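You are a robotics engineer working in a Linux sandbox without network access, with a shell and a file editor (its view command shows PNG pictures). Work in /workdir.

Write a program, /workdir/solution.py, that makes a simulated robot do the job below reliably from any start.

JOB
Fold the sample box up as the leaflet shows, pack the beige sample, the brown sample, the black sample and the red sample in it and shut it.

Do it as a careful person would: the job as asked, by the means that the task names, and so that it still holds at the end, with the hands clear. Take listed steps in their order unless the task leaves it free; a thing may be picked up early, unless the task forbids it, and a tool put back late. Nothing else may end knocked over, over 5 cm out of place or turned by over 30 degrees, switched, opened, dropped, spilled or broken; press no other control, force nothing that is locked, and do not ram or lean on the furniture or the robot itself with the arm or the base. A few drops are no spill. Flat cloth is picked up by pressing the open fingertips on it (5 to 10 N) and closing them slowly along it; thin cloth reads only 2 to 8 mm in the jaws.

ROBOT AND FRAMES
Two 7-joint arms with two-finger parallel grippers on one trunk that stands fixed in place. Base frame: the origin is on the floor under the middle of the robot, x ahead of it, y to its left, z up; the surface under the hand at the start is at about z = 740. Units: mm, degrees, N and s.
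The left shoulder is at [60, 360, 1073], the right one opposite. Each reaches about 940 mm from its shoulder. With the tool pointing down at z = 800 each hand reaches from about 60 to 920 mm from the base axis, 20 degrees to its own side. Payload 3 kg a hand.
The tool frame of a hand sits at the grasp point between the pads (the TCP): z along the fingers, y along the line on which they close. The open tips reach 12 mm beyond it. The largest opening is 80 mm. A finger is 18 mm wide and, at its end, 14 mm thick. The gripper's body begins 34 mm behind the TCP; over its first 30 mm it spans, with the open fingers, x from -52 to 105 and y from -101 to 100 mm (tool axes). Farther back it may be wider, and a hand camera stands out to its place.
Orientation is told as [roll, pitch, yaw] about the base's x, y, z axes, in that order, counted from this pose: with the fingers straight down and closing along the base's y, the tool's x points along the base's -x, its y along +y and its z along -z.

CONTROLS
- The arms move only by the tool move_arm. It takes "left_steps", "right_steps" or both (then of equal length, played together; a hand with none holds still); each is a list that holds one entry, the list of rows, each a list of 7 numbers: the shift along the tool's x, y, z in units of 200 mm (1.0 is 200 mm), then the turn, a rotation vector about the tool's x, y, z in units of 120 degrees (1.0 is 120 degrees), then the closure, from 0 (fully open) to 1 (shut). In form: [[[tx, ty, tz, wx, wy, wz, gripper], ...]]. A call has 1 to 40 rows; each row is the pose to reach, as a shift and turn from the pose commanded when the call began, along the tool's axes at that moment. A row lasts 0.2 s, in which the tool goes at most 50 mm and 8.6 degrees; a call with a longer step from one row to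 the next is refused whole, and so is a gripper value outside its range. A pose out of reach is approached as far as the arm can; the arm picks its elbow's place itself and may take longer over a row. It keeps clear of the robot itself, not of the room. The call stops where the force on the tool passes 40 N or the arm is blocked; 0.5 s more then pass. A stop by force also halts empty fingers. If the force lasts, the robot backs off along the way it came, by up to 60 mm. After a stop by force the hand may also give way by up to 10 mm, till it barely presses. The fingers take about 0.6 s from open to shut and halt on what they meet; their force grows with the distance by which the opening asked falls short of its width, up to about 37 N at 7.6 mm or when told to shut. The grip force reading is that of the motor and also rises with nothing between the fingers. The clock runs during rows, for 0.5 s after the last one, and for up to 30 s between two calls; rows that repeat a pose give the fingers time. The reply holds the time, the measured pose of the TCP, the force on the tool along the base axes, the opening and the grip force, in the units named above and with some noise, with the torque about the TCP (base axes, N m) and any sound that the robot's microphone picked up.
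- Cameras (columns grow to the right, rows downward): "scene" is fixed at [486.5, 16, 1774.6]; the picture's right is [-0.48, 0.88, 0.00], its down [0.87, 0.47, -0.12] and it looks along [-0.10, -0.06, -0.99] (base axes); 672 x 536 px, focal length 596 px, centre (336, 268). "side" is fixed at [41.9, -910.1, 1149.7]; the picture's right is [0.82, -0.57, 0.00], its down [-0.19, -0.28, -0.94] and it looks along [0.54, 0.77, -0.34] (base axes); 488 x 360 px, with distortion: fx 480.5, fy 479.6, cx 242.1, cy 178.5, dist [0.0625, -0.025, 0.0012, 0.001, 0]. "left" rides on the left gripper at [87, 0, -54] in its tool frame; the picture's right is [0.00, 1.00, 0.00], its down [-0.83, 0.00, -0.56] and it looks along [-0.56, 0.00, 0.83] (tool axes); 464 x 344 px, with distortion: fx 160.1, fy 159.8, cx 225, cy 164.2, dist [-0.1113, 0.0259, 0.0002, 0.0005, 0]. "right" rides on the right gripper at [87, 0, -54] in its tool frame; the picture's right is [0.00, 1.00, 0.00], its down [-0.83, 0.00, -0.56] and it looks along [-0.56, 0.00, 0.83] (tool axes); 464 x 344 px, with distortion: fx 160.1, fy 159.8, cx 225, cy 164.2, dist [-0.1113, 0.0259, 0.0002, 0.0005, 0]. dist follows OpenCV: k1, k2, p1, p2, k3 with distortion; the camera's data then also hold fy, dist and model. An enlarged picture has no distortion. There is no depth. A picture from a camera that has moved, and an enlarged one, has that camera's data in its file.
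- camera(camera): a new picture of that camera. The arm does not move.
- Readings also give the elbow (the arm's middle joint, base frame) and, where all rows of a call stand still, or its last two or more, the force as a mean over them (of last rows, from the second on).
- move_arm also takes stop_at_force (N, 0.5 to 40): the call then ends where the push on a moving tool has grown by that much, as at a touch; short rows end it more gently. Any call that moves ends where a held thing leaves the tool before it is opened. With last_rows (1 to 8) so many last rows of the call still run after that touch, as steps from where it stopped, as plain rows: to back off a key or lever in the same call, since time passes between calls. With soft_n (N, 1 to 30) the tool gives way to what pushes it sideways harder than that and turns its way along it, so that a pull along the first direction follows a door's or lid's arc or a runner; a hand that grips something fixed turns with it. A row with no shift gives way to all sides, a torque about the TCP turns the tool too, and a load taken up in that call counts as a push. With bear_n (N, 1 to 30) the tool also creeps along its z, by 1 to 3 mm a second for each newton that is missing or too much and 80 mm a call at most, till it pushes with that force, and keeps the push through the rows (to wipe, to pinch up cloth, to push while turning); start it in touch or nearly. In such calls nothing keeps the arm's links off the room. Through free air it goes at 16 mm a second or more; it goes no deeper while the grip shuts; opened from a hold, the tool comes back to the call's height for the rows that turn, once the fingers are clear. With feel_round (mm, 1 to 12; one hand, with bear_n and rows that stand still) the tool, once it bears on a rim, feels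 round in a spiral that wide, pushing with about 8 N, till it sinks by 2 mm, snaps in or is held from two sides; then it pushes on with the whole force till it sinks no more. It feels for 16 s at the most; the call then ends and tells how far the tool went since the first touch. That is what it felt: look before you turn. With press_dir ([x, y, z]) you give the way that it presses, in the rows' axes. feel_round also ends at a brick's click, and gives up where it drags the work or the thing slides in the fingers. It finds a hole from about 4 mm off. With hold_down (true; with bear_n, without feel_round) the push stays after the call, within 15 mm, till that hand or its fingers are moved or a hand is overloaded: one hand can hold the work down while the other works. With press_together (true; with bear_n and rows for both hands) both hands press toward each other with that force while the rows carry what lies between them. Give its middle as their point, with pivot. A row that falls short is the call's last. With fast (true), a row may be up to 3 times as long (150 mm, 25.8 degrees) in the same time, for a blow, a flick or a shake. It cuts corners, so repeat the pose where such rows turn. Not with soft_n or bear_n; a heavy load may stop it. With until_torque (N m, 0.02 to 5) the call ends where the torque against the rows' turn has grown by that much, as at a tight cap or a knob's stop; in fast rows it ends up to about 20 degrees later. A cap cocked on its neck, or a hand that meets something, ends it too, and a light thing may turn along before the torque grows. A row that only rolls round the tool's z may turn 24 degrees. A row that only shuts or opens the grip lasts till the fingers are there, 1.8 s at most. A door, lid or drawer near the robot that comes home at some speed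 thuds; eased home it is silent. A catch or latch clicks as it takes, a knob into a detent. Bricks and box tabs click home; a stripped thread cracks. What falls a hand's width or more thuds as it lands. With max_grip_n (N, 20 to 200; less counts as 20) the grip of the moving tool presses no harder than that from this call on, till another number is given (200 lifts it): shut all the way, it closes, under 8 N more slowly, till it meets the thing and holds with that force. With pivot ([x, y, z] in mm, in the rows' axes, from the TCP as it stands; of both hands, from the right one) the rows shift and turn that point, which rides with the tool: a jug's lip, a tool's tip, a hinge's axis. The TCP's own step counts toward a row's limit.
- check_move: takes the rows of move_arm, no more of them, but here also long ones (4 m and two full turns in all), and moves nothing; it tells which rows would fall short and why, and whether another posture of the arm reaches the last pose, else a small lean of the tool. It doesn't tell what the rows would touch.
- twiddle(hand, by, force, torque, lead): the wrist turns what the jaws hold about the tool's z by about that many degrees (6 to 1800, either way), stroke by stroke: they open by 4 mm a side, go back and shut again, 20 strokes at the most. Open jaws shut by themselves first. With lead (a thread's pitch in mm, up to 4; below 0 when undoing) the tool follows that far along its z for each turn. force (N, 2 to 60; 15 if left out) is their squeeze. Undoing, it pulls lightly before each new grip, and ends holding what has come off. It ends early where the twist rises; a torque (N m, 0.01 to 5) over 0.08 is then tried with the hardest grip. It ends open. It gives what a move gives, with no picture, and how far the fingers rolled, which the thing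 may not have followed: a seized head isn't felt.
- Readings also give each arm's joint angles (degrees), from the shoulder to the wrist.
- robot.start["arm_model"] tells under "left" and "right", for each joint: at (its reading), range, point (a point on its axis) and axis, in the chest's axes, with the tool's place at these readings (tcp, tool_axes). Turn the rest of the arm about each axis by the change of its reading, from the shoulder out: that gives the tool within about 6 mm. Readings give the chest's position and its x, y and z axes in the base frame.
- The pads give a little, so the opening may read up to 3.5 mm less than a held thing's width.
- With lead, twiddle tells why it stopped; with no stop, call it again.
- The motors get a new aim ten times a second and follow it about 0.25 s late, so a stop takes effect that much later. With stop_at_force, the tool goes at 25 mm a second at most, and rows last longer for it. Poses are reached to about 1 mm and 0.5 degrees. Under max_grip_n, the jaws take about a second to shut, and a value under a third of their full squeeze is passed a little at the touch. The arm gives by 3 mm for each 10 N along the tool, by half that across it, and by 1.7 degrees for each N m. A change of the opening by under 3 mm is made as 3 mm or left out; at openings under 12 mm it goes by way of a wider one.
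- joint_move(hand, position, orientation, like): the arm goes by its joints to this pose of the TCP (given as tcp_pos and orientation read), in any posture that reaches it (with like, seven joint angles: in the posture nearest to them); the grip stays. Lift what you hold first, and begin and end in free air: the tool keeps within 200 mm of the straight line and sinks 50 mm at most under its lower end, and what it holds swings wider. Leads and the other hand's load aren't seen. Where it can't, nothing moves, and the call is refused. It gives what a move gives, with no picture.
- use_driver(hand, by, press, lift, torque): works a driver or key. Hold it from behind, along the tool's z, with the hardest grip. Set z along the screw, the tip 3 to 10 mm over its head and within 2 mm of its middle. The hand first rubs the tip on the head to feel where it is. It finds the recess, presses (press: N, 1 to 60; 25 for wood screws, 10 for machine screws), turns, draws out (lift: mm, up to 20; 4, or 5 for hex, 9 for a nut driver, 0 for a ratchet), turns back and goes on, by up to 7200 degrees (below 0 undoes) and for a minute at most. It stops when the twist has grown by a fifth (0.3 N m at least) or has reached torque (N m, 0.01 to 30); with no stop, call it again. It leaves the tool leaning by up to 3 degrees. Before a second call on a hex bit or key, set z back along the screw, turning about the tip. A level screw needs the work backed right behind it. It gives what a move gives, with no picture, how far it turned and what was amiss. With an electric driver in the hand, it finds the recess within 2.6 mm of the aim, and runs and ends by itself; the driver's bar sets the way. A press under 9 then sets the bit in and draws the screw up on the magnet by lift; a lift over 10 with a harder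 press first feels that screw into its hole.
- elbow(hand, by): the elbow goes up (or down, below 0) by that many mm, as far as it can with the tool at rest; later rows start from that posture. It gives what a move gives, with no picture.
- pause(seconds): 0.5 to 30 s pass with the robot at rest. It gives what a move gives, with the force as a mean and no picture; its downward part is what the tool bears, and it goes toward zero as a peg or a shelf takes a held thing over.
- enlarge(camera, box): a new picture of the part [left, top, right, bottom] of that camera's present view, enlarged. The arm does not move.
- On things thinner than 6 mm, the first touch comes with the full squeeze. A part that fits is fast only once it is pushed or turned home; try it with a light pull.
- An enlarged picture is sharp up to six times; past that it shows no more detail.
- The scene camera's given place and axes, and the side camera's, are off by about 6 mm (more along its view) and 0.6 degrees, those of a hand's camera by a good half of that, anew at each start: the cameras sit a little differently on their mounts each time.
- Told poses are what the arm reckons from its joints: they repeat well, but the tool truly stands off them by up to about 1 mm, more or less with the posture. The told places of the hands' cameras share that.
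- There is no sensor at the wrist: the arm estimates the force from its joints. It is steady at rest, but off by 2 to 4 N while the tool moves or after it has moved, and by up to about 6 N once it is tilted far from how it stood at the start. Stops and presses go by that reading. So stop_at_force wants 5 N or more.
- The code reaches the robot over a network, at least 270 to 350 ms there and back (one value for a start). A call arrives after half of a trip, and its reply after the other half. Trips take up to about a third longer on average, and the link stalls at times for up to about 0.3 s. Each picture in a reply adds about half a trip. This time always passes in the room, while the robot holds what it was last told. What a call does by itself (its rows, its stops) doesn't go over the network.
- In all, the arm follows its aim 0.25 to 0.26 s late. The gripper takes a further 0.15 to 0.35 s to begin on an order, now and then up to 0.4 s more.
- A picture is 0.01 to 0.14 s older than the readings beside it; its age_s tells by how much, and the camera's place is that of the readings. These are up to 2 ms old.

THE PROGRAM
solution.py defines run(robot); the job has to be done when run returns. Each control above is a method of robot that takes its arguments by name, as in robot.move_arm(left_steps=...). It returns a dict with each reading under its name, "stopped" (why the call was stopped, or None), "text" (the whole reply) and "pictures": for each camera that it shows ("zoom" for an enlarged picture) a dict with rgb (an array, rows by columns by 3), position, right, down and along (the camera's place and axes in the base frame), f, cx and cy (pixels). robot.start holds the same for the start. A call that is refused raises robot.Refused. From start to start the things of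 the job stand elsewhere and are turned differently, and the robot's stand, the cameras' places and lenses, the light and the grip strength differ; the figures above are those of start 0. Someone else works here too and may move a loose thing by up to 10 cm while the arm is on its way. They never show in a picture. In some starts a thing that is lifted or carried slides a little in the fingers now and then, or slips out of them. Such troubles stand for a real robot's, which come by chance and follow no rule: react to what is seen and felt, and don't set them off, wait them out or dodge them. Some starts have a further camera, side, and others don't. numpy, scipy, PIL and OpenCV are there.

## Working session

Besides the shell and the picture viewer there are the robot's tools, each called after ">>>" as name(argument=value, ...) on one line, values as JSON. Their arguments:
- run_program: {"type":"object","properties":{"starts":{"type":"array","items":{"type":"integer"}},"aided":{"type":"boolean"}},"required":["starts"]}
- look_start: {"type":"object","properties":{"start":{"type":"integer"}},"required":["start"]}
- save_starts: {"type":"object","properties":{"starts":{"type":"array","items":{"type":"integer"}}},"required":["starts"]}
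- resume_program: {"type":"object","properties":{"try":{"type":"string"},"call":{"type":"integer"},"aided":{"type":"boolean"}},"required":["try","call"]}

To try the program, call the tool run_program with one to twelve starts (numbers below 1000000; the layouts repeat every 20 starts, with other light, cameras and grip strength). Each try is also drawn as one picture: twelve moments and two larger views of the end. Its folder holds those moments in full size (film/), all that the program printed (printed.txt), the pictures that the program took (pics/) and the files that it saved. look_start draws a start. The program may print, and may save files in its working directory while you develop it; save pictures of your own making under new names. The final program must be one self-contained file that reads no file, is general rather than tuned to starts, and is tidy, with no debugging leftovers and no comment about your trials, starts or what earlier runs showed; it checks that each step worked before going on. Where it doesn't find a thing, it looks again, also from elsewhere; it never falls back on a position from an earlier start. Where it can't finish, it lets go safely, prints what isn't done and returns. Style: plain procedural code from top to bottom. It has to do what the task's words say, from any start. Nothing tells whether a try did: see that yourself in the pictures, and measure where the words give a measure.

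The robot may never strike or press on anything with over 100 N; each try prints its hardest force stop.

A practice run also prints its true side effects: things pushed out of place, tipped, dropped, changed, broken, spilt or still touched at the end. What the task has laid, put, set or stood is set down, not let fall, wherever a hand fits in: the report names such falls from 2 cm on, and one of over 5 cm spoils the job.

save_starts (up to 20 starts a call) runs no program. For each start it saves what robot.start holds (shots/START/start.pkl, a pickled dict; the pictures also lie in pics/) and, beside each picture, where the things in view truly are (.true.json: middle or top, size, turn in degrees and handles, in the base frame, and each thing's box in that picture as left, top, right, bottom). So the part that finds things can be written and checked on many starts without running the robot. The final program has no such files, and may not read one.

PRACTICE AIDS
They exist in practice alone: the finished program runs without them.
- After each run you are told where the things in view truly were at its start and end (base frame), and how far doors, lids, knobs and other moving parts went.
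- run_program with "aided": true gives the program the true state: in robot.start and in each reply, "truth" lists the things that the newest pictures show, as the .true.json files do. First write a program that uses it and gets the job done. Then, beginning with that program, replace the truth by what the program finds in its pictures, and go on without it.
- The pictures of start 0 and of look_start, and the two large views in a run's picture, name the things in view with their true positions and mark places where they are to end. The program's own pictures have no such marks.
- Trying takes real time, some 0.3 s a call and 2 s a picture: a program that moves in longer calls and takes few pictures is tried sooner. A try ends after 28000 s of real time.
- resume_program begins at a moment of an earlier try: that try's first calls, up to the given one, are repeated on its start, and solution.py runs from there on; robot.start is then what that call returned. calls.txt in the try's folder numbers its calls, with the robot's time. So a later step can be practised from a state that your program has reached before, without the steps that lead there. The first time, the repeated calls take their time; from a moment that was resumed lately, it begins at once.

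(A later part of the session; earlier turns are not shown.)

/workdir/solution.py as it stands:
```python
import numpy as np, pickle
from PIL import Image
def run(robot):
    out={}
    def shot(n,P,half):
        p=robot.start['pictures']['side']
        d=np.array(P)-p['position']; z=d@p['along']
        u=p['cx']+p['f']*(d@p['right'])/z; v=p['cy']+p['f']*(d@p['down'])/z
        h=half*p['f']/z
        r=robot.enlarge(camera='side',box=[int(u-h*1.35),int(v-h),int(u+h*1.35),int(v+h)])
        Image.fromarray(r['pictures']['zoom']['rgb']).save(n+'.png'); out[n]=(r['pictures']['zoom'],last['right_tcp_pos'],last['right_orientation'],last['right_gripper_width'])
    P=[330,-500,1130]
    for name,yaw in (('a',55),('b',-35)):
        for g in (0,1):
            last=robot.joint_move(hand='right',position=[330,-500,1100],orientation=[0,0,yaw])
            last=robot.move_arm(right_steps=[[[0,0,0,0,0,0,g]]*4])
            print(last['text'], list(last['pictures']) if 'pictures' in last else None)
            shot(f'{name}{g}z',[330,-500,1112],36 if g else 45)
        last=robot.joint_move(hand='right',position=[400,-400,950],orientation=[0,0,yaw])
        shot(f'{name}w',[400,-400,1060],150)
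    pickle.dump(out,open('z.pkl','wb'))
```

>>> run_program(starts=[0])

```text
start 0: the program crashed; ended at 11 s after 8 calls; force stops 0; side effects: none; picture: runs/004_start0/film.png
truly, at the start (base frame, mm): sample box middle [405.0, -167.0, 741.0], turned -169.0 degrees; sample middle [653.0, 170.0, 749.0], turned -1.0 degrees; sample box inside top [406.0, -168.0, 743.0], turned -169.0 degrees; sample middle [431.0, 160.0, 749.0], turned -92.0 degrees; sample middle [575.0, 78.0, 749.0], turned 35.0 degrees; sample middle [629.0, -69.0, 749.0], turned -152.0 degrees; leaflet middle [727.0, -374.0, 873.0], turned -98.0 degrees; sample box left front ear middle [492.0, -40.0, 741.0], turned to -0.0 degrees (shut 90.0, open 0.0); sample box left lid wing middle [544.0, -352.0, 741.0], turned to 0.0 degrees (shut 90.0, open 0.0); sample box left back ear middle [533.0, -248.0, 741.0], turned to 0.0 degrees (shut 90.0, open 0.0); sample box inner wall middle [374.0, -11.0, 741.0], turned to 0.0 degrees (shut 90.0, open 0.0); sample box wall top middle [380.0, -37.0, 741.0], turned to -0.0 degrees (shut 90.0, open 0.0); sample box front wall middle [385.0, -63.0, 741.0], turned to -0.0 degrees (shut 90.0, open 0.0); sample box left side middle [513.0, -145.0, 741.0], turned to 0.0 degrees (shut 90.0, open 0.0); sample box lid middle [445.0, -368.0, 741.0], turned to 0.0 degrees (shut 90.0, open 0.0); sample box back wall middle [426.0, -270.0, 741.0], turned to -0.0 degrees (shut 90.0, open 0.0)
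truly, at the end (base frame, mm): sample box middle [405.0, -167.0, 741.0], turned -169.0 degrees; sample middle [653.0, 170.0, 749.0], turned -1.0 degrees; sample box inside top [406.0, -168.0, 743.0], turned -169.0 degrees; sample middle [431.0, 160.0, 749.0], turned -92.0 degrees; sample middle [575.0, 78.0, 749.0], turned 35.0 degrees; sample middle [629.0, -69.0, 749.0], turned -152.0 degrees; sample box right lid wing middle [348.0, -390.0, 741.0], turned to 0.0 degrees (shut 90.0, open 0.0); sample box lid middle [445.0, -368.0, 741.0], turned to 0.0 degrees (shut 90.0, open 0.0); sample box lid flap middle [464.0, -462.0, 741.0], turned to 0.0 degrees (shut 90.0, open 0.0); sample box back wall middle [426.0, -270.0, 741.0], turned to -0.0 degrees (shut 90.0, open 0.0); sample box right back ear middle [318.0, -291.0, 741.0], turned to 0.0 degrees (shut 90.0, open 0.0); sample box left lid wing middle [544.0, -352.0, 741.0], turned to 0.0 degrees (shut 90.0, open 0.0); sample box left back ear middle [533.0, -248.0, 741.0], turned to 0.0 degrees (shut 90.0, open 0.0); sample box left front ear middle [492.0, -40.0, 741.0], turned to -0.0 degrees (shut 90.0, open 0.0); sample box right side middle [297.0, -188.0, 741.0], turned to 0.0 degrees (shut 90.0, open 0.0); sample box inner wall middle [374.0, -11.0, 741.0], turned to 0.0 degrees (shut 90.0, open 0.0)
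truly, parts that move: sample box left front ear turns from 90 (shut) to 0 (open) degrees: -0 at the start, -0 to -0 on the way, -0 at the end; sample box left lid wing turns from 90 (shut) to 0 (open) degrees: 0 at the start, 0 to 0 on the way, 0 at the end; sample box left back ear turns from 90 (shut) to 0 (open) degrees: 0 at the start, 0 to 0 on the way, 0 at the end; sample box inner wall turns from 90 (shut) to 0 (open) degrees: 0 at the start, 0 to 0 on the way, 0 at the end; sample box wall top turns from 90 (shut) to 0 (open) degrees: -0 at the start, -0 to -0 on the way, -0 at the end; sample box front wall turns from 90 (shut) to 0 (open) degrees: -0 at the start, -0 to -0 on the way, -0 at the end; sample box left side turns from 90 (shut) to 0 (open) degrees: 0 at the start, 0 to 0 on the way, 0 at the end; sample box lid turns from 90 (shut) to 0 (open) degrees: 0 at the start, 0 to 0 on the way, 0 at the end
clock: 4.2
left_tcp_pos: [511.0, 136.5, 988.9]
left_orientation: [0.0, -0.1, 0.1]
left_ft_force: [-0.7, 0.5, -2.0]
left_mean force: [-0.71, 0.55, -1.99]
left_torque: [0.02, -0.08, 0.01]
left_gripper_width: 79.9
left_grip_force: 0.0
left_joint angles: [20.6, -1.5, 5.7, 133.5, 0.2, 48.0, 26.3]
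left_elbow: [126.0, 325.9, 1391.1]
right_tcp_pos: [329.9, -499.7, 1100.2]
right_orientation: [-0.1, 0.1, 54.9]
right_ft_force: [0.6, 1.1, 0.6]
right_mean force: [0.53, 1.15, 0.59]
right_torque: [-0.21, -0.17, 0.15]
right_gripper_width: 79.9
right_grip_force: 0.0
right_joint angles: [14.1, -56.9, -33.2, 153.6, -27.9, 79.7, -55.0]
right_elbow: [-149.0, -459.2, 1303.0]
right joints allow a turn about the tool's z of: [260.0, -180.0]
chest position: [-0.1, 0.0, 1073.0]
chest axes: [[1.0, 0.0, 0.0], [0.0, 1.0, 0.0], [0.0, 0.0, 1.0]] []
clock: 8.0
left_tcp_pos: [511.0, 136.6, 988.9]
left_orientation: [0.0, -0.1, 0.1]
left_ft_force: [-0.7, 0.6, -2.0]
left_mean force: [-0.71, 0.56, -2.0]
left_torque: [0.02, -0.07, 0.02]
left_gripper_width: 79.9
left_grip_force: 0.0
left_joint angles: [20.6, -1.6, 5.7, 133.5, 0.2, 48.0, 26.3]
left_elbow: [126.0, 325.9, 1391.1]
right_tcp_pos: [329.9, -499.7, 1100.2]
right_orientation: [-0.1, 0.1, 54.9]
right_ft_force: [0.6, 1.2, 0.6]
right_mean force: [0.53, 1.15, 0.59]
right_torque: [-0.23, -0.17, 0.17]
right_gripper_width: 0.0
right_grip_force: 28.3
right_joint angles: [14.1, -56.9, -33.2, 153.6, -27.9, 79.7, -55.0]
right_elbow: [-149.0, -459.2, 1303.0]
right joints allow a turn about the tool's z of: [260.0, -180.0]
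chest position: [-0.1, 0.0, 1073.0]
chest axes: [[1.0, 0.0, 0.0], [0.0, 1.0, 0.0], [0.0, 0.0, 1.0]] []
Traceback (most recent call last):
  File "solution.py", line 20, in run
    shot(f'{name}w',[400,-400,1060],150)
    ~~~~^^^^^^^^^^^^^^^^^^^^^^^^^^^^^^^^
  File "solution.py", line 10, in shot
    r=robot.enlarge(camera='side',box=[int(u-h*1.35),int(v-h),int(u+h*1.35),int(v+h)])
Refused: -37 is not a number from 0 to 360
```

```bash
cd /workdir; sed -i 's/^    P=\[330,-500,1130\]//' solution.py; python3 - <<'E'
s=open('solution.py').read()
s=s.replace("box=[int(u-h*1.35),int(v-h),int(u+h*1.35),int(v+h)]","box=[max(0,int(u-h*1.35)),max(0,int(v-h)),min(488,int(u+h*1.35)),min(360,int(v+h))]")
s=s.replace("[330,-500,1100]","[330,-500,960]").replace("[330,-500,1112]","[330,-500,975]").replace("[400,-400,950]","[400,-400,850]").replace("[400,-400,1060],150","[400,-400,960],170")
s=s.replace("orientation=[0,0,yaw])\n            last=robot.move","orientation=ori(yaw))\n            last=robot.move").replace("print(last['text'], list","#print(last['text'], list")
s=s.replace("orientation=[0,0,yaw]","orientation=ori(yaw)")
s=s.replace("def run(robot):","""from scipy.spatial.transform import Rotation as Rot
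def ori(yaw):
    R=Rot.from_rotvec(np.radians(19)*np.array([-0.82,0.57,0]))*Rot.from_euler('z',yaw,degrees=True)
    return [float(a) for a in R.as_euler('xyz',degrees=True)]
def run(robot):""")
open('solution.py','w').write(s)
E
```

```text
(no output)
```

>>> run_program(starts=[0], aided=true)

```text
start 0: the program ran to its end; ended at 23 s after 16 calls; force stops 0; side effects: none; picture: runs/005_start0/film.png
truly, at the start (base frame, mm): sample box middle [405.0, -167.0, 741.0], turned -169.0 degrees; sample middle [653.0, 170.0, 749.0], turned -1.0 degrees; sample box inside top [406.0, -168.0, 743.0], turned -169.0 degrees; sample middle [431.0, 160.0, 749.0], turned -92.0 degrees; sample middle [575.0, 78.0, 749.0], turned 35.0 degrees; sample middle [629.0, -69.0, 749.0], turned -152.0 degrees; leaflet middle [727.0, -374.0, 873.0], turned -98.0 degrees; sample box left front ear middle [492.0, -40.0, 741.0], turned to -0.0 degrees (shut 90.0, open 0.0); sample box left lid wing middle [544.0, -352.0, 741.0], turned to 0.0 degrees (shut 90.0, open 0.0); sample box left back ear middle [533.0, -248.0, 741.0], turned to 0.0 degrees (shut 90.0, open 0.0); sample box inner wall middle [374.0, -11.0, 741.0], turned to 0.0 degrees (shut 90.0, open 0.0); sample box wall top middle [380.0, -37.0, 741.0], turned to -0.0 degrees (shut 90.0, open 0.0); sample box front wall middle [385.0, -63.0, 741.0], turned to -0.0 degrees (shut 90.0, open 0.0); sample box left side middle [513.0, -145.0, 741.0], turned to 0.0 degrees (shut 90.0, open 0.0); sample box lid middle [445.0, -368.0, 741.0], turned to 0.0 degrees (shut 90.0, open 0.0); sample box back wall middle [426.0, -270.0, 741.0], turned to -0.0 degrees (shut 90.0, open 0.0)
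truly, at the end (base frame, mm): sample box middle [405.0, -167.0, 741.0], turned -169.0 degrees; sample middle [653.0, 170.0, 749.0], turned -1.0 degrees; sample box inside top [406.0, -168.0, 743.0], turned -169.0 degrees; sample middle [431.0, 160.0, 749.0], turned -92.0 degrees; sample middle [575.0, 78.0, 749.0], turned 35.0 degrees; sample middle [629.0, -69.0, 749.0], turned -152.0 degrees; sample box right lid wing middle [348.0, -390.0, 741.0], turned to 0.0 degrees (shut 90.0, open 0.0); sample box lid middle [445.0, -368.0, 741.0], turned to 0.0 degrees (shut 90.0, open 0.0); sample box lid flap middle [464.0, -462.0, 741.0], turned to 0.0 degrees (shut 90.0, open 0.0); sample box back wall middle [426.0, -270.0, 741.0], turned to -0.0 degrees (shut 90.0, open 0.0); sample box right back ear middle [318.0, -291.0, 741.0], turned to 0.0 degrees (shut 90.0, open 0.0); sample box left lid wing middle [544.0, -352.0, 741.0], turned to 0.0 degrees (shut 90.0, open 0.0); sample box left back ear middle [533.0, -248.0, 741.0], turned to 0.0 degrees (shut 90.0, open 0.0); sample box right side middle [297.0, -188.0, 741.0], turned to 0.0 degrees (shut 90.0, open 0.0); sample box left side middle [513.0, -145.0, 741.0], turned to 0.0 degrees (shut 90.0, open 0.0); sample box left front ear middle [492.0, -40.0, 741.0], turned to -0.0 degrees (shut 90.0, open 0.0)
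truly, parts that move: sample box left front ear turns from 90 (shut) to 0 (open) degrees: -0 at the start, -0 to -0 on the way, -0 at the end; sample box left lid wing turns from 90 (shut) to 0 (open) degrees: 0 at the start, 0 to 0 on the way, 0 at the end; sample box left back ear turns from 90 (shut) to 0 (open) degrees: 0 at the start, 0 to 0 on the way, 0 at the end; sample box inner wall turns from 90 (shut) to 0 (open) degrees: 0 at the start, 0 to 0 on the way, 0 at the end; sample box wall top turns from 90 (shut) to 0 (open) degrees: -0 at the start, -0 to -0 on the way, -0 at the end; sample box front wall turns from 90 (shut) to 0 (open) degrees: -0 at the start, -0 to -0 on the way, -0 at the end; sample box left side turns from 90 (shut) to 0 (open) degrees: 0 at the start, 0 to 0 on the way, 0 at the end; sample box lid turns from 90 (shut) to 0 (open) degrees: 0 at the start, 0 to 0 on the way, 0 at the end
```

```bash
cd /workdir/runs/005_start0; python3 -c "
from PIL import Image
ns=['a0z','a1z','aw','b0z','b1z','bw']
M=Image.new('RGB',(650*3,480*2))
for i,n in enumerate(ns): M.paste(Image.open(n+'.png').resize((650,480),Image.LANCZOS),((i%3)*650,(i//3)*480))
M.save('/tmp/g.png')
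import pickle
Z=pickle.load(open('z.pkl','rb'))
for n in ns: print(n,Z[n][0]['f'],Z[n][0]['rgb'].shape,Z[n][1:])
"
```

```text
a0z 2102.7 (360, 488, 3) ([330.2, -499.7, 959.7], [-0.3, 18.9, 54.6], 79.9)
a1z 2653.2 (360, 488, 3) ([330.2, -499.6, 959.7], [-0.3, 18.9, 54.8], 0.0)
aw 689.9 (360, 488, 3) ([400.2, -399.6, 850.0], [-0.1, 19.1, 54.8], 0.0)
b0z 2102.7 (360, 488, 3) ([330.5, -499.6, 960.3], [-19.0, -0.3, -34.8], 79.9)
b1z 2653.2 (360, 488, 3) ([330.5, -499.6, 960.3], [-19.0, -0.3, -34.8], 0.0)
bw 689.9 (360, 488, 3) ([400.0, -400.1, 850.0], [-18.9, -0.1, -34.8], 0.0)
```

View /tmp/g.png

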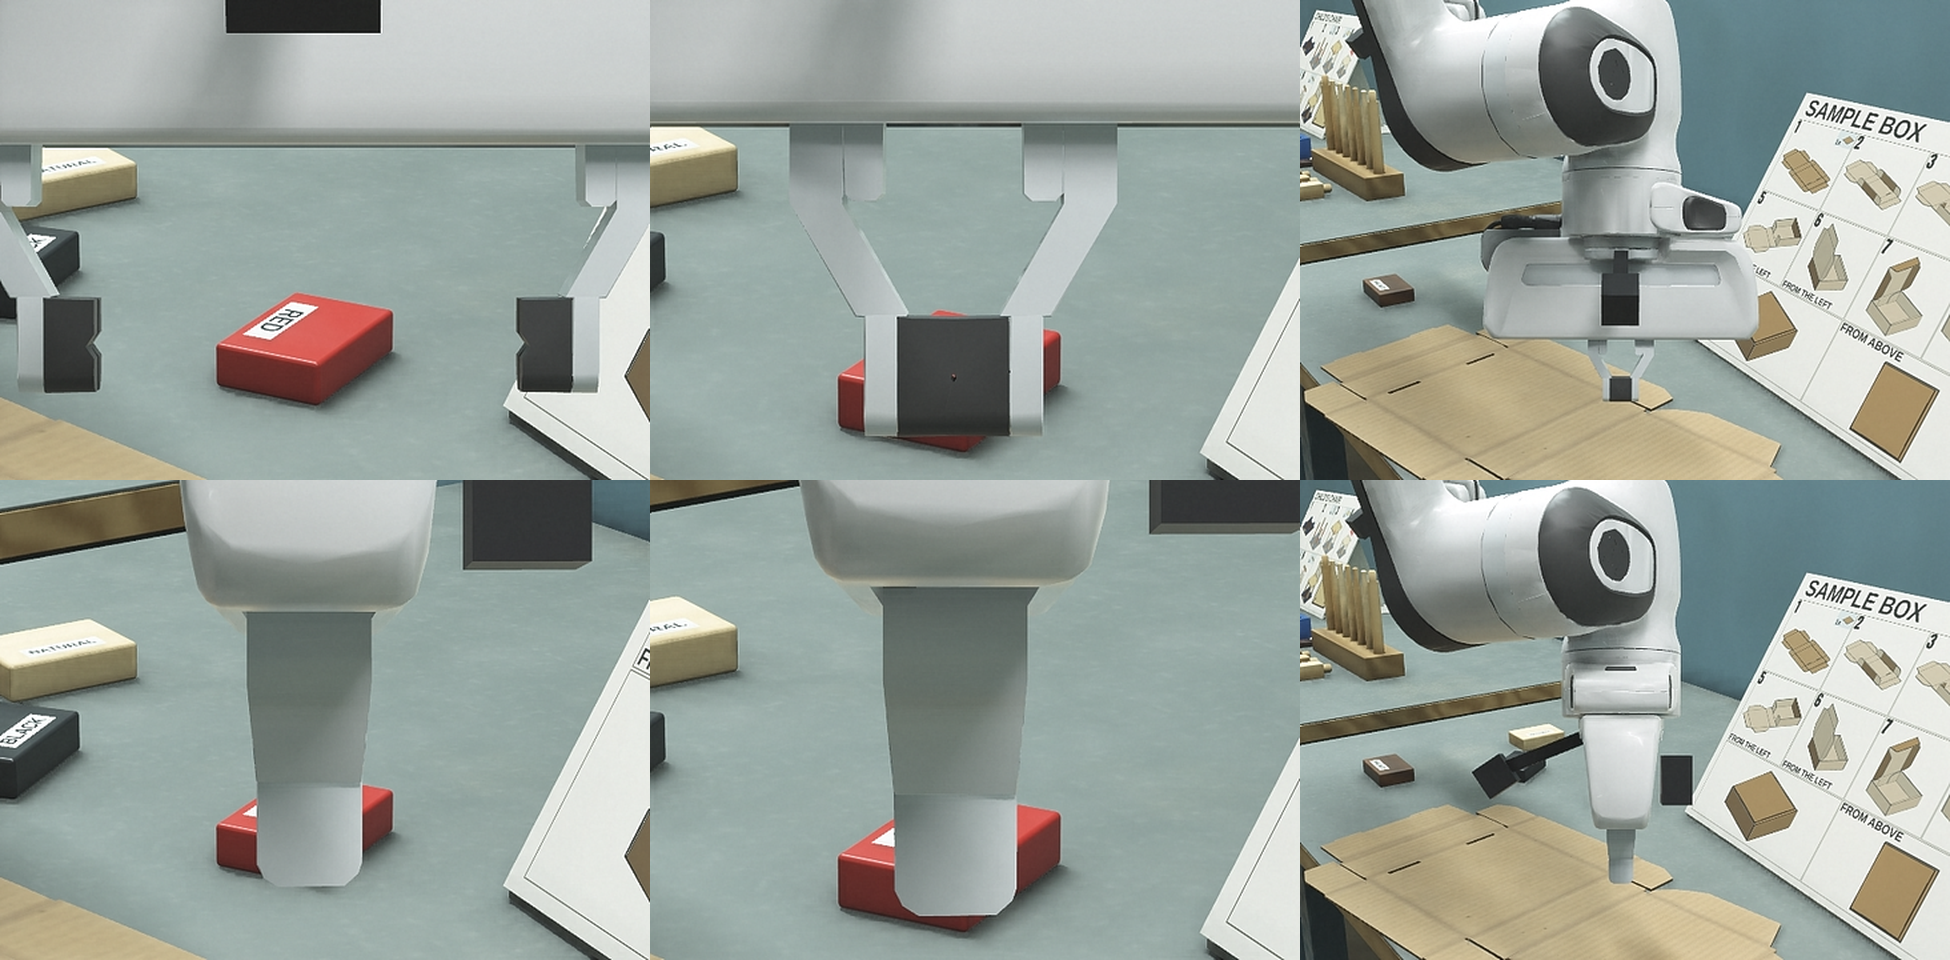

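```bash
cd /workdir; python3 - <<'E'
import os, json
from PIL import Image, ImageDraw
ids=[i for i in range(20) if os.path.exists(f'shots/{i}/pics/000_side.png')]
print(ids)
M=Image.new('RGB',(488*4,360*((len(ids)+3)//4)))
for k,i in enumerate(ids):
    im=Image.open(f'shots/{i}/pics/000_side.png').convert('RGB'); print(i,im.size,json.load(open(f'shots/{i}/pics/000_side.json'))['position']); ImageDraw.Draw(im).text((5,5),str(i),fill='red')
    M.paste(im,((k%4)*488,(k//4)*360))
M.save('/tmp/s.png')
import pickle
for i in range(20):
    d=pickle.load(open(f'shots/{i}/start.pkl','rb'))
    print(i,d['chest position'],d['left_tcp_pos'],d['right_tcp_pos'],d['pictures']['scene']['position'],d['pictures']['scene']['f'],d['pictures']['left']['f'],d['pictures']['left']['rgb'].shape, d['arm_model']['left']['point'][0])
E
```

```text
[0, 1, 2, 3, 4, 5, 6, 7, 8, 9, 10, 11, 12, 13, 14, 15, 16, 17, 18, 19]
0 (488, 360) [41.9, -910.1, 1149.7]
1 (488, 360) [87.8, -1027.2, 1089.3]
2 (488, 360) [165.6, -918.4, 1198.4]
3 (488, 360) [-56.6, 747.1, 1085.8]
4 (488, 360) [141.6, -1244.9, 1368.8]
5 (488, 360) [11.3, -942.8, 1118.0]
6 (488, 360) [100.0, -945.1, 1048.7]
7 (488, 360) [27.2, -841.8, 1200.0]
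8 (488, 360) [6.1, -1410.9, 1140.5]
9 (488, 360) [205.5, 1176.8, 1107.1]
10 (488, 360) [114.7, -901.9, 1265.4]
11 (488, 360) [49.3, 659.9, 1199.8]
12 (488, 360) [408.6, -1658.6, 1400.5]
13 (488, 360) [-243.9, -1249.4, 1245.5]
14 (488, 360) [132.3, 753.8, 1256.8]
15 (488, 360) [568.0, -1058.1, 1050.2]
16 (488, 360) [114.2, 612.4, 1197.9]
17 (488, 360) [93.2, -834.4, 1264.5]
18 (488, 360) [118.6, 676.5, 1192.9]
19 (488, 360) [378.1, 727.0, 1113.7]
0 [-0.1, 0.0, 1073.0] [511.0, 136.6, 988.9] [626.9, -299.4, 1035.1] [ 486.5   16.  1774.6] 596.3 160.1 (344, 464, 3) [60.0, 360.0, 0.0]
1 [0.1, -0.0, 1072.8] [570.8, 188.8, 1007.0] [532.3, -355.6, 1019.2] [  60.6   13.2 1756.3] 710.9 160.1 (344, 464, 3) [60.0, 360.0, 0.0]
2 [0.0, 0.0, 1073.1] [605.7, 248.1, 1061.3] [589.9, -284.5, 1045.9] [ 856.7 -187.  1760.1] 506.6 160.1 (344, 464, 3) [60.0, 360.0, 0.0]
3 [-0.1, 0.1, 1072.9] [534.9, 339.9, 1066.5] [660.7, -141.6, 1041.7] [ 795.1   32.9 1815.8] 697.9 160.1 (344, 464, 3) [60.0, 360.0, 0.0]
4 [0.1, -0.1, 1072.9] [557.1, 376.4, 1044.5] [652.4, -143.7, 1069.0] [ 713.8  172.5 2200.5] 736.3 160.1 (344, 464, 3) [60.0, 360.0, 0.0]
5 [-0.1, 0.0, 1073.1] [569.4, 307.1, 1032.4] [615.3, -240.5, 1071.1] [ 167.3   16.5 1813.4] 543.2 160.1 (344, 464, 3) [60.0, 360.0, 0.0]
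6 [-0.2, -0.2, 1073.0] [517.9, 274.0, 991.2] [535.7, -246.8, 1055.7] [ 150.4  -38.6 1763.7] 522.9 160.1 (344, 464, 3) [60.0, 360.0, 0.0]
7 [-0.0, -0.0, 1072.8] [618.6, 287.6, 1062.4] [498.0, -200.3, 1013.3] [ 893.  -606.6 1464.4] 609.3 160.1 (344, 464, 3) [60.0, 360.0, 0.0]
8 [-0.2, 0.0, 1073.2] [603.4, 331.0, 1040.5] [506.1, -156.8, 1003.2] [ 515.6 -102.4 1930. ] 587.2 160.1 (344, 464, 3) [60.0, 360.0, 0.0]
9 [0.1, 0.1, 1073.0] [527.1, 353.7, 1040.8] [607.1, -161.0, 1002.6] [ 391.1   43.6 1829. ] 519.7 160.1 (344, 464, 3) [60.0, 360.0, 0.0]
10 [0.0, -0.0, 1072.8] [491.7, 226.5, 1008.9] [482.5, -218.6, 1075.1] [ 513.5 -262.6 2180.1] 626.1 160.1 (344, 464, 3) [60.0, 360.0, 0.0]
11 [0.1, -0.0, 1073.0] [551.7, 319.3, 1000.0] [543.9, -145.8, 1034.1] [ 782.    96.5 1705.3] 610.1 160.1 (344, 464, 3) [60.0, 360.0, 0.0]
12 [0.1, 0.0, 1073.0] [536.6, 280.8, 978.8] [598.1, -147.2, 984.2] [  71.  -718.3 1444.8] 736.3 160.1 (344, 464, 3) [60.0, 360.0, 0.0]
13 [0.1, -0.1, 1072.9] [554.5, 159.5, 991.7] [453.2, -249.0, 1045.1] [ 738.6  -52.9 1776.5] 619.4 160.1 (344, 464, 3) [60.0, 360.0, 0.0]
14 [0.2, -0.1, 1073.1] [541.4, 361.5, 997.2] [527.8, -193.0, 1077.3] [ 578.9   94.6 1842.5] 613.5 160.1 (344, 464, 3) [60.0, 360.0, 0.0]
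15 [0.1, 0.0, 1073.1] [511.9, 154.8, 1061.5] [534.7, -308.0, 1071.9] [ 744.6 -328.6 1818.1] 508.7 160.1 (344, 464, 3) [60.0, 360.0, 0.0]
16 [0.1, -0.1, 1073.0] [657.3, 228.5, 979.2] [559.7, -323.5, 996.1] [ 219.   112.3 1716.7] 519.1 160.1 (344, 464, 3) [60.0, 360.0, 0.0]
17 [-0.0, -0.1, 1073.0] [522.4, 294.5, 1003.1] [506.3, -158.9, 990.0] [ 599.7 -113.1 2162.4] 722.3 160.1 (344, 464, 3) [60.0, 360.0, 0.0]
18 [-0.0, -0.1, 1072.9] [578.9, 320.8, 1033.2] [485.3, -184.3, 973.4] [ 665.4  197.1 1744.5] 601.3 160.1 (344, 464, 3) [60.0, 360.0, 0.0]
19 [0.2, -0.0, 1073.0] [482.1, 218.8, 1017.8] [600.5, -307.7, 1012.3] [ 565.   166.4 1789.3] 472.9 160.1 (344, 464, 3) [60.0, 360.0, 0.0]
```

View /tmp/s.png

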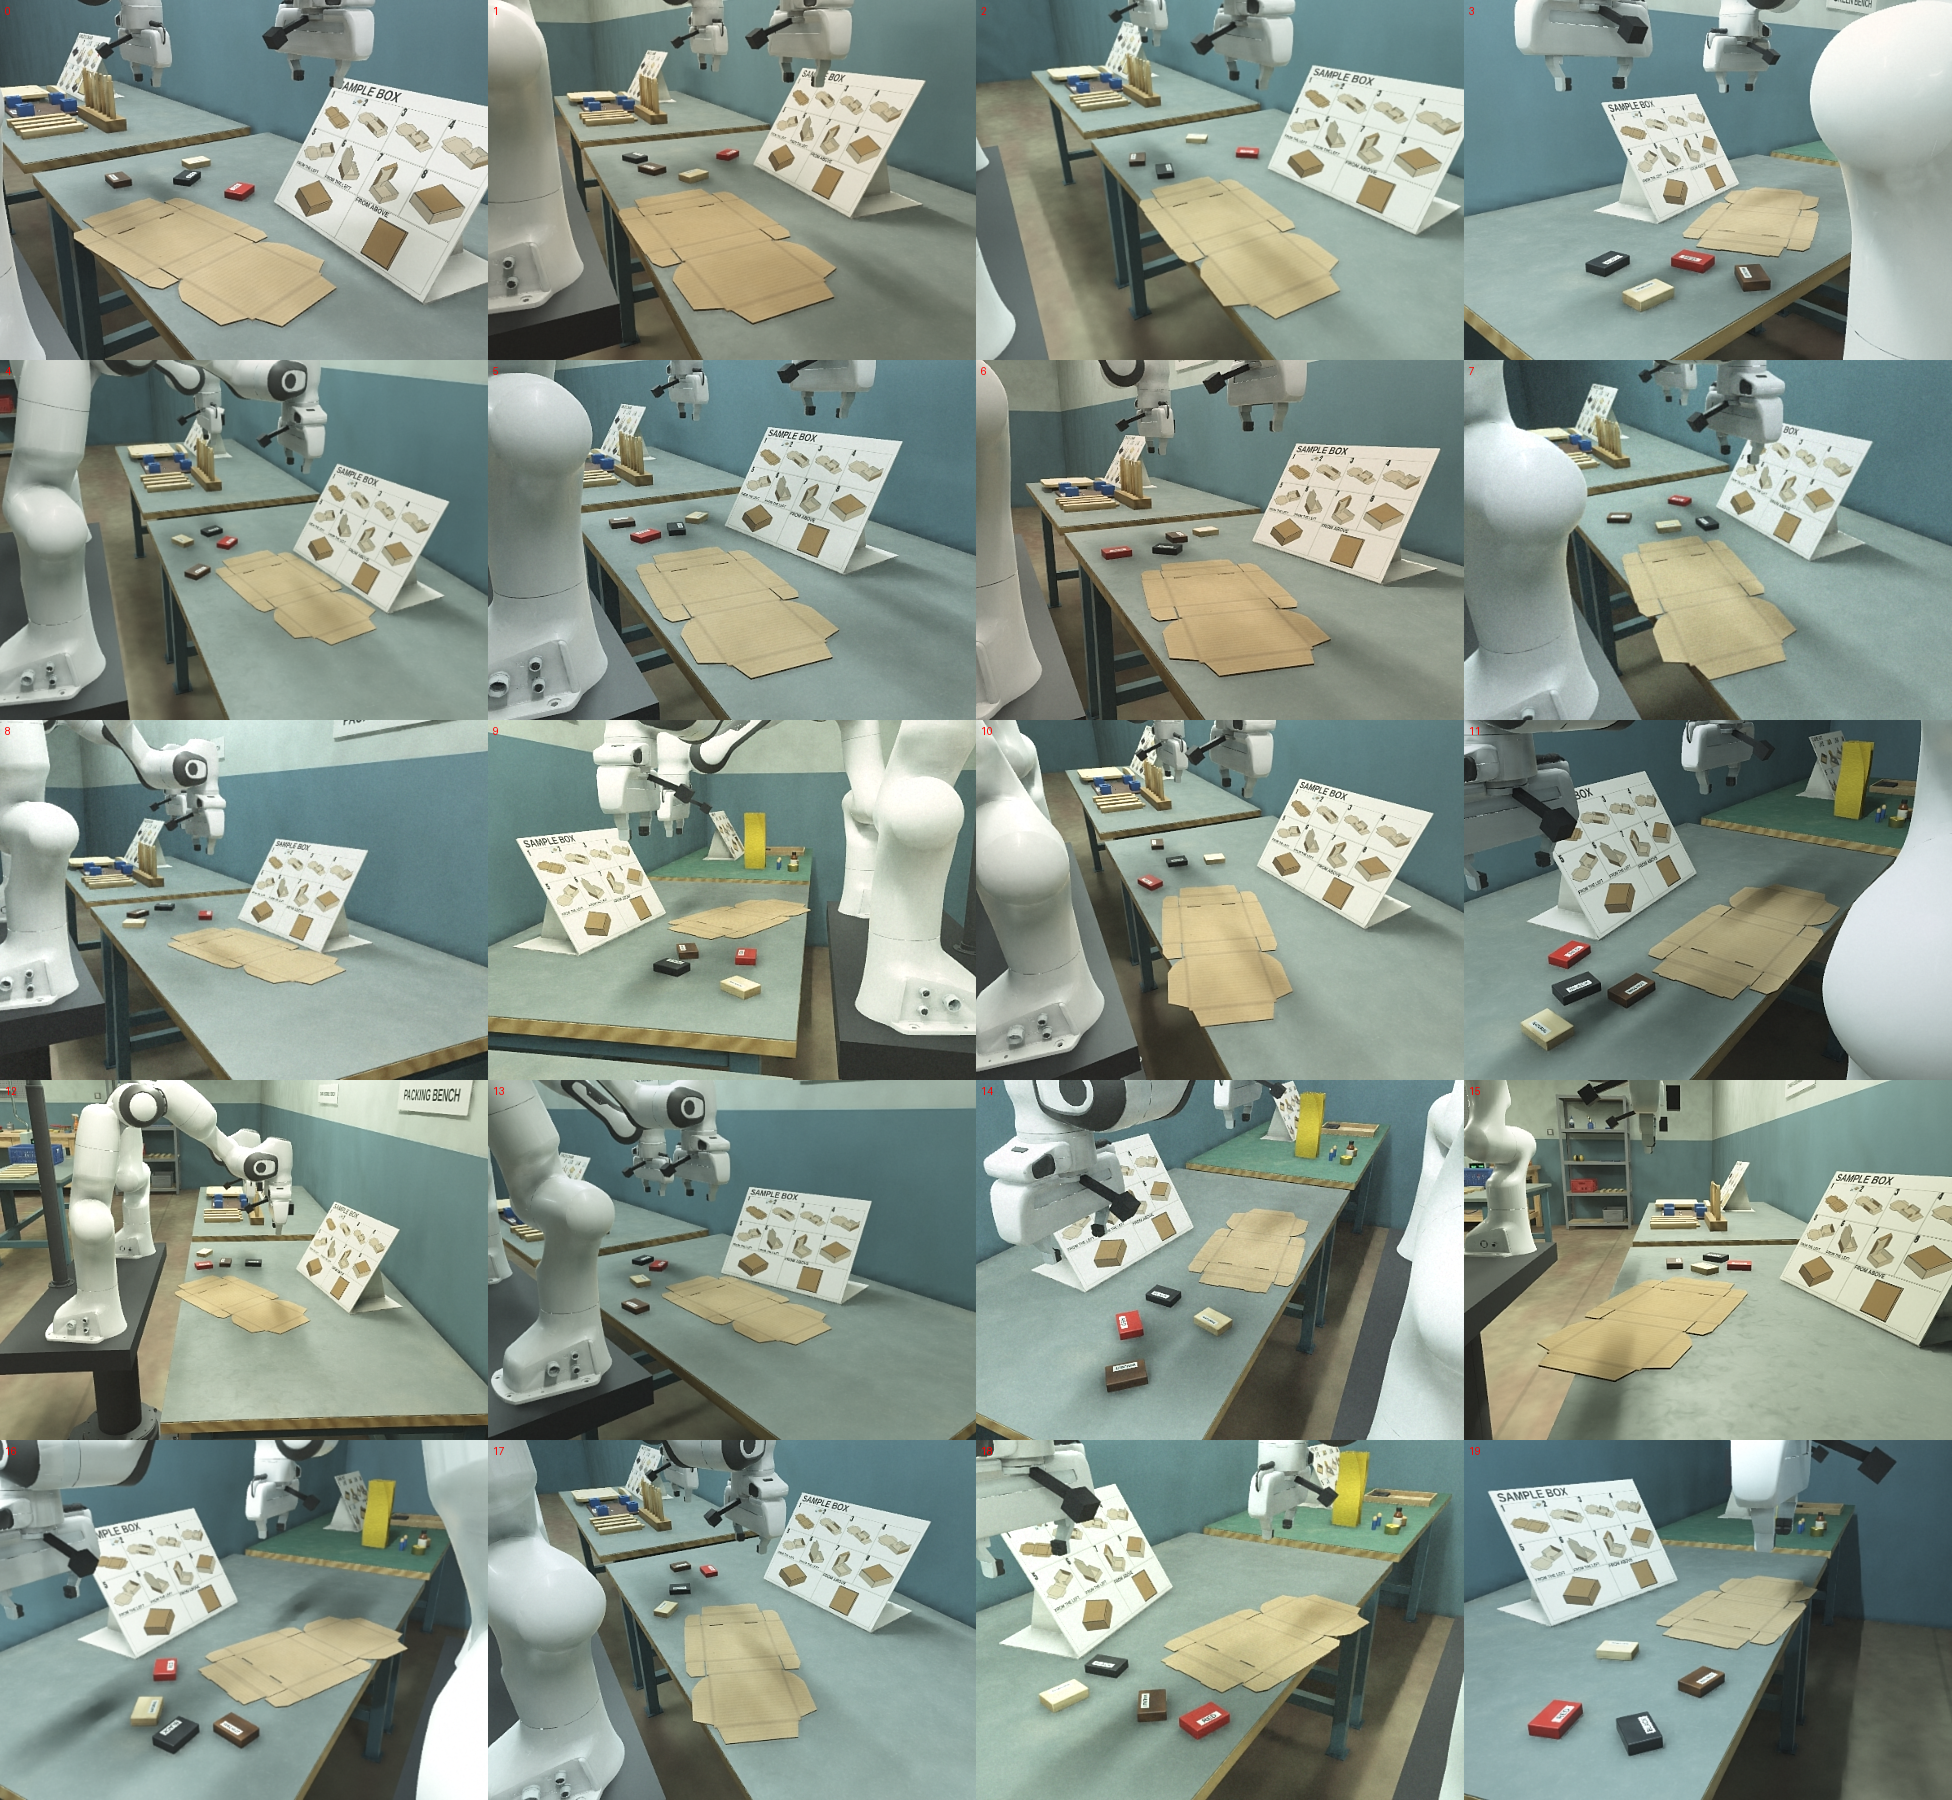

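```bash
cd /workdir; cat > dev/lib.py <<'E'
import numpy as np, pickle, re
from PIL import Image
from scipy.spatial.transform import Rotation as Rot
np.set_printoptions(precision=1,suppress=True,linewidth=200)
R0=np.diag([-1.,1,-1])
S={}
def rot(ax,deg):
    a={'x':[1,0,0],'y':[0,1,0],'z':[0,0,1]}[ax] if isinstance(ax,str) else ax
    a=np.array(a,float); return Rot.from_rotvec(a/np.linalg.norm(a)*np.radians(deg)).as_matrix()
def meas(r,h):
    return np.array(r[h+'_tcp_pos'],float), Rot.from_euler('xyz',r[h+'_orientation'],degrees=True).as_matrix()@R0
def init(robot):
    S['robot']=robot; r=robot.start; S['last']=r; S['n']=0; S['truth']={}
    S['cmd']={h:meas(r,h)+(r[h+'_gripper_width'],) for h in ('left','right')}
    note(r)
    S['side']=r.get('pictures',{}).get('side'); S['scene']=r.get('pictures',{}).get('scene')
def note(r):
    for t in r.get('truth') or []:
        if t['name']!='sample': S['truth'][t['name']]=t
def setbox(c=None,yaw=None):
    if c is None:
        b=S['truth']['sample box']; c=b['centre']; yaw=b['yaw']-180
    S['c']=np.array([c[0],c[1],740.]); S['B']=rot('z',yaw); S['yaw']=yaw
def W(p): return S['c']+S['B']@np.array(p,float)
def P(tip,R=None,w=0,at=(0,0,12)):
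    "tip in box frame; R: rotation from the downward pose in box frame"
    Rw=S['B']@(np.eye(3) if R is None else R)@R0
    return (W(tip)-Rw@np.array(at,float),Rw,w)
def interp(a,b,n):
    rv=Rot.from_matrix(a[1].T@b[1]).as_rotvec()
    return [(a[0]+(b[0]-a[0])*t,a[1]@Rot.from_rotvec(rv*t).as_matrix(),a[2]+(b[2]-a[2])*t) for t in np.arange(1,n+1)/n]
def go(left=None,right=None,mm=40,deg=8,hold=0,tag=None,**kw):
    ways={h:(w if isinstance(w,list) else [w]) for h,w in (('left',left),('right',right)) if w is not None}
    n=max(len(w) for w in ways.values())
    rows={h:[] for h in ways}; cur={h:S['cmd'][h] for h in ways}
    for i in range(n):
        k=1
        for h,w in ways.items():
            b=w[min(i,len(w)-1)]; a=cur[h]
            k=max(k,int(np.ceil(np.linalg.norm(b[0]-a[0])/mm)),int(np.ceil(np.degrees(Rot.from_matrix(a[1].T@b[1]).magnitude())/deg)))
        for h,w in ways.items():
            b=w[min(i,len(w)-1)]; rows[h]+=interp(cur[h],b,k); cur[h]=b
    for h in ways: rows[h]+=[cur[h]]*hold
    N=len(rows[h])
    for s in range(0,N,40):
        a={}
        for h in ways:
            p0,Rr,_=S['cmd'][h]
            a[h+'_steps']=[[[float(v) for v in np.r_[Rr.T@(p-p0)/200,np.degrees(Rot.from_matrix(Rr.T@R).as_rotvec())/120,np.clip(1-w/80,0,1)]] for p,R,w in rows[h][s:s+40]]]
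        r=S['robot'].move_arm(**a,**kw); S['n']+=1; S['last']=r; note(r)
        for h in ways:
            S['cmd'][h]=rows[h][s:s+40][-1]
            if r['stopped'] or 'bear_n' in kw or 'soft_n' in kw: S['cmd'][h]=meas(r,h)+(S['cmd'][h][2],)
        if r['stopped']: break
    rep(tag or '',r,list(ways))
    return r
def jm(h,pose,like=None):
    o=Rot.from_matrix(pose[1]@R0).as_euler('xyz',degrees=True)
    kw={'like':[float(a) for a in like]} if like is not None else {}
    r=S['robot'].joint_move(hand=h,position=[float(v) for v in pose[0]],orientation=[float(v) for v in o],**kw)
    S['n']+=1; S['last']=r; note(r); S['cmd'][h]=(pose[0],pose[1],S['cmd'][h][2]); rep('jm',r,[h]); return r
def tip(h,r=None,at=(0,0,12)):
    p,R=meas(r or S['last'],h); return S['B'].T@(p+R@np.array(at,float)-S['c'])
def angles(r):
    return ' '.join(f"{t['name'][11:].replace('left ','F').replace('right ','N').replace(' ','_')}={t['now']:.0f}" for t in sorted(r.get('truth') or [],key=lambda t:t['name']) if 'now' in t and t['name'].startswith('sample box'))
def rep(tag,r,hs=('left','right')):
    s=f"[{S['n']}] {tag} t={r.get('clock')}"
    for h in ('left','right'):
        if h+'_tcp_pos' not in r: continue
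        f=S['B'].T@np.array(r[h+'_ft_force'])
        if h in hs: s+=f" {h[0].upper()} tip{tip(h,r)} err{S['B'].T@(meas(r,h)[0]-S['cmd'][h][0])} F{f} w{r[h+'_gripper_width']}"
        else: s+=f" {h[0].upper()} F{f}"
    known=('clock','left_','right_','chest','left joints','right joints')
    extra=[l for l in r['text'].split('\n') if not l.startswith(known)]
    b=[t for t in r.get('truth') or [] if t['name']=='sample box']
    bs=f" box{S['B'].T@(np.array(b[0]['centre'])-S['c'])} dy{(b[0]['yaw']-S['yaw'])%360-180:.0f} tilt{b[0]['tilt']}" if b else ''
    print(s,'|',angles(r),bs,'|',r['stopped'] or '',*extra)
def shot(name,at=(0,0,30),half=150,cam='side'):
    p=S[cam]
    if p is None: p=S[cam]=S['robot'].camera(camera=cam)['pictures'][cam]; S['n']+=1
    d=W(at)-p['position']; z=d@p['along']; H,Wd=p['rgb'].shape[:2]
    u=p['cx']+p['f']*(d@p['right'])/z; v=p['cy']+p['f']*(d@p['down'])/z; h=half*p['f']/z
    r=S['robot'].enlarge(camera=cam,box=[max(0,int(u-h*Wd/H)),max(0,int(v-h)),min(Wd,int(u+h*Wd/H)),min(H,int(v+h))]); S['n']+=1; note(r)
    Image.fromarray(r['pictures']['zoom']['rgb']).save(f"v{S['n']:03d}_{name}.png"); rep('shot '+name,r,[]); return r
def cam(c,name=''):
    r=S['robot'].camera(camera=c); S['n']+=1; note(r)
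    Image.fromarray(r['pictures'][c]['rgb']).save(f"v{S['n']:03d}_{c}{name}.png"); rep('cam '+c,r,[]); return r['pictures'][c]
def pause(t):
    r=S['robot'].pause(seconds=t); S['n']+=1; S['last']=r; note(r); rep('pause',r,[]); return r
def shift(h,d,w=None):
    p,R,w0=S['cmd'][h]; return (p+S['B']@np.array(d,float),R,w0 if w is None else w)
E
cat > dev/mk.sh <<'E'
#!/bin/bash
cd /workdir; cat dev/lib.py "$@" > solution.py; python3 -m py_compile solution.py
E
cat > dev/view.py <<'E'
import sys,glob,os
from PIL import Image, ImageDraw
d=sorted(glob.glob('/workdir/runs/*'))[-1] if len(sys.argv)<2 or sys.argv[1]=='-' else glob.glob(f'/workdir/runs/{sys.argv[1]}*')[0]
fs=sorted(glob.glob(d+'/v[0-9]*.png'))
if len(sys.argv)>2: fs=eval('fs['+sys.argv[2]+']')
n=len(fs); c=min(n,4 if n>6 else 3); W,H=(488,360)
M=Image.new('RGB',(W*c,H*((n+c-1)//c)))
for i,f in enumerate(fs):
    im=Image.open(f).convert('RGB').resize((W,H),Image.LANCZOS); ImageDraw.Draw(im).text((4,4),os.path.basename(f),fill='yellow',stroke_width=1,stroke_fill='black'); M.paste(im,((i%c)*W,(i//c)*H))
M.save('/tmp/v.png'); print(d,n)
E
chmod +x dev/mk.sh
cat > dev/e1.py <<'E'
def run(robot):
    init(robot); setbox()
    RL=rot('x',-15)@rot('z',-90); RR=rot('z',90)
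    go(left=P([-40,60,150],RL),right=P([170,-50,150],RR),tag='above')
    go(left=P([-40,60,12],RL),right=P([155,-50,10],RR),tag='down')
    go(left=P([-40,60,-5],RL),mm=1,stop_at_force=6,tag='touchL')
    go(left=S['cmd']['left'],hold=4,bear_n=15,hold_down=True,tag='bear')
    go(right=P([155,-50,-5],RR),mm=1,stop_at_force=5,tag='touchR')
    z=tip('right')[2]
    go(right=P([155,-50,z+1.5],RR),hold=2,tag='off')
    go(right=P([140,-50,z+1.5],RR),mm=1,stop_at_force=5,tag='edge')
    shot('edge',(100,-50,20),70)
    x=tip('right')[0]
    for a in (10,20,30,45):
        r=47-2
        go(right=P([86.5+14+r*np.cos(np.radians(a)),-50,z+r*np.sin(np.radians(a))+1.5],RR),mm=2,tag=f'a{a}')
    shot('45',(100,-50,20),70)
E
dev/mk.sh dev/e1.py
```

```text
(no output)
```

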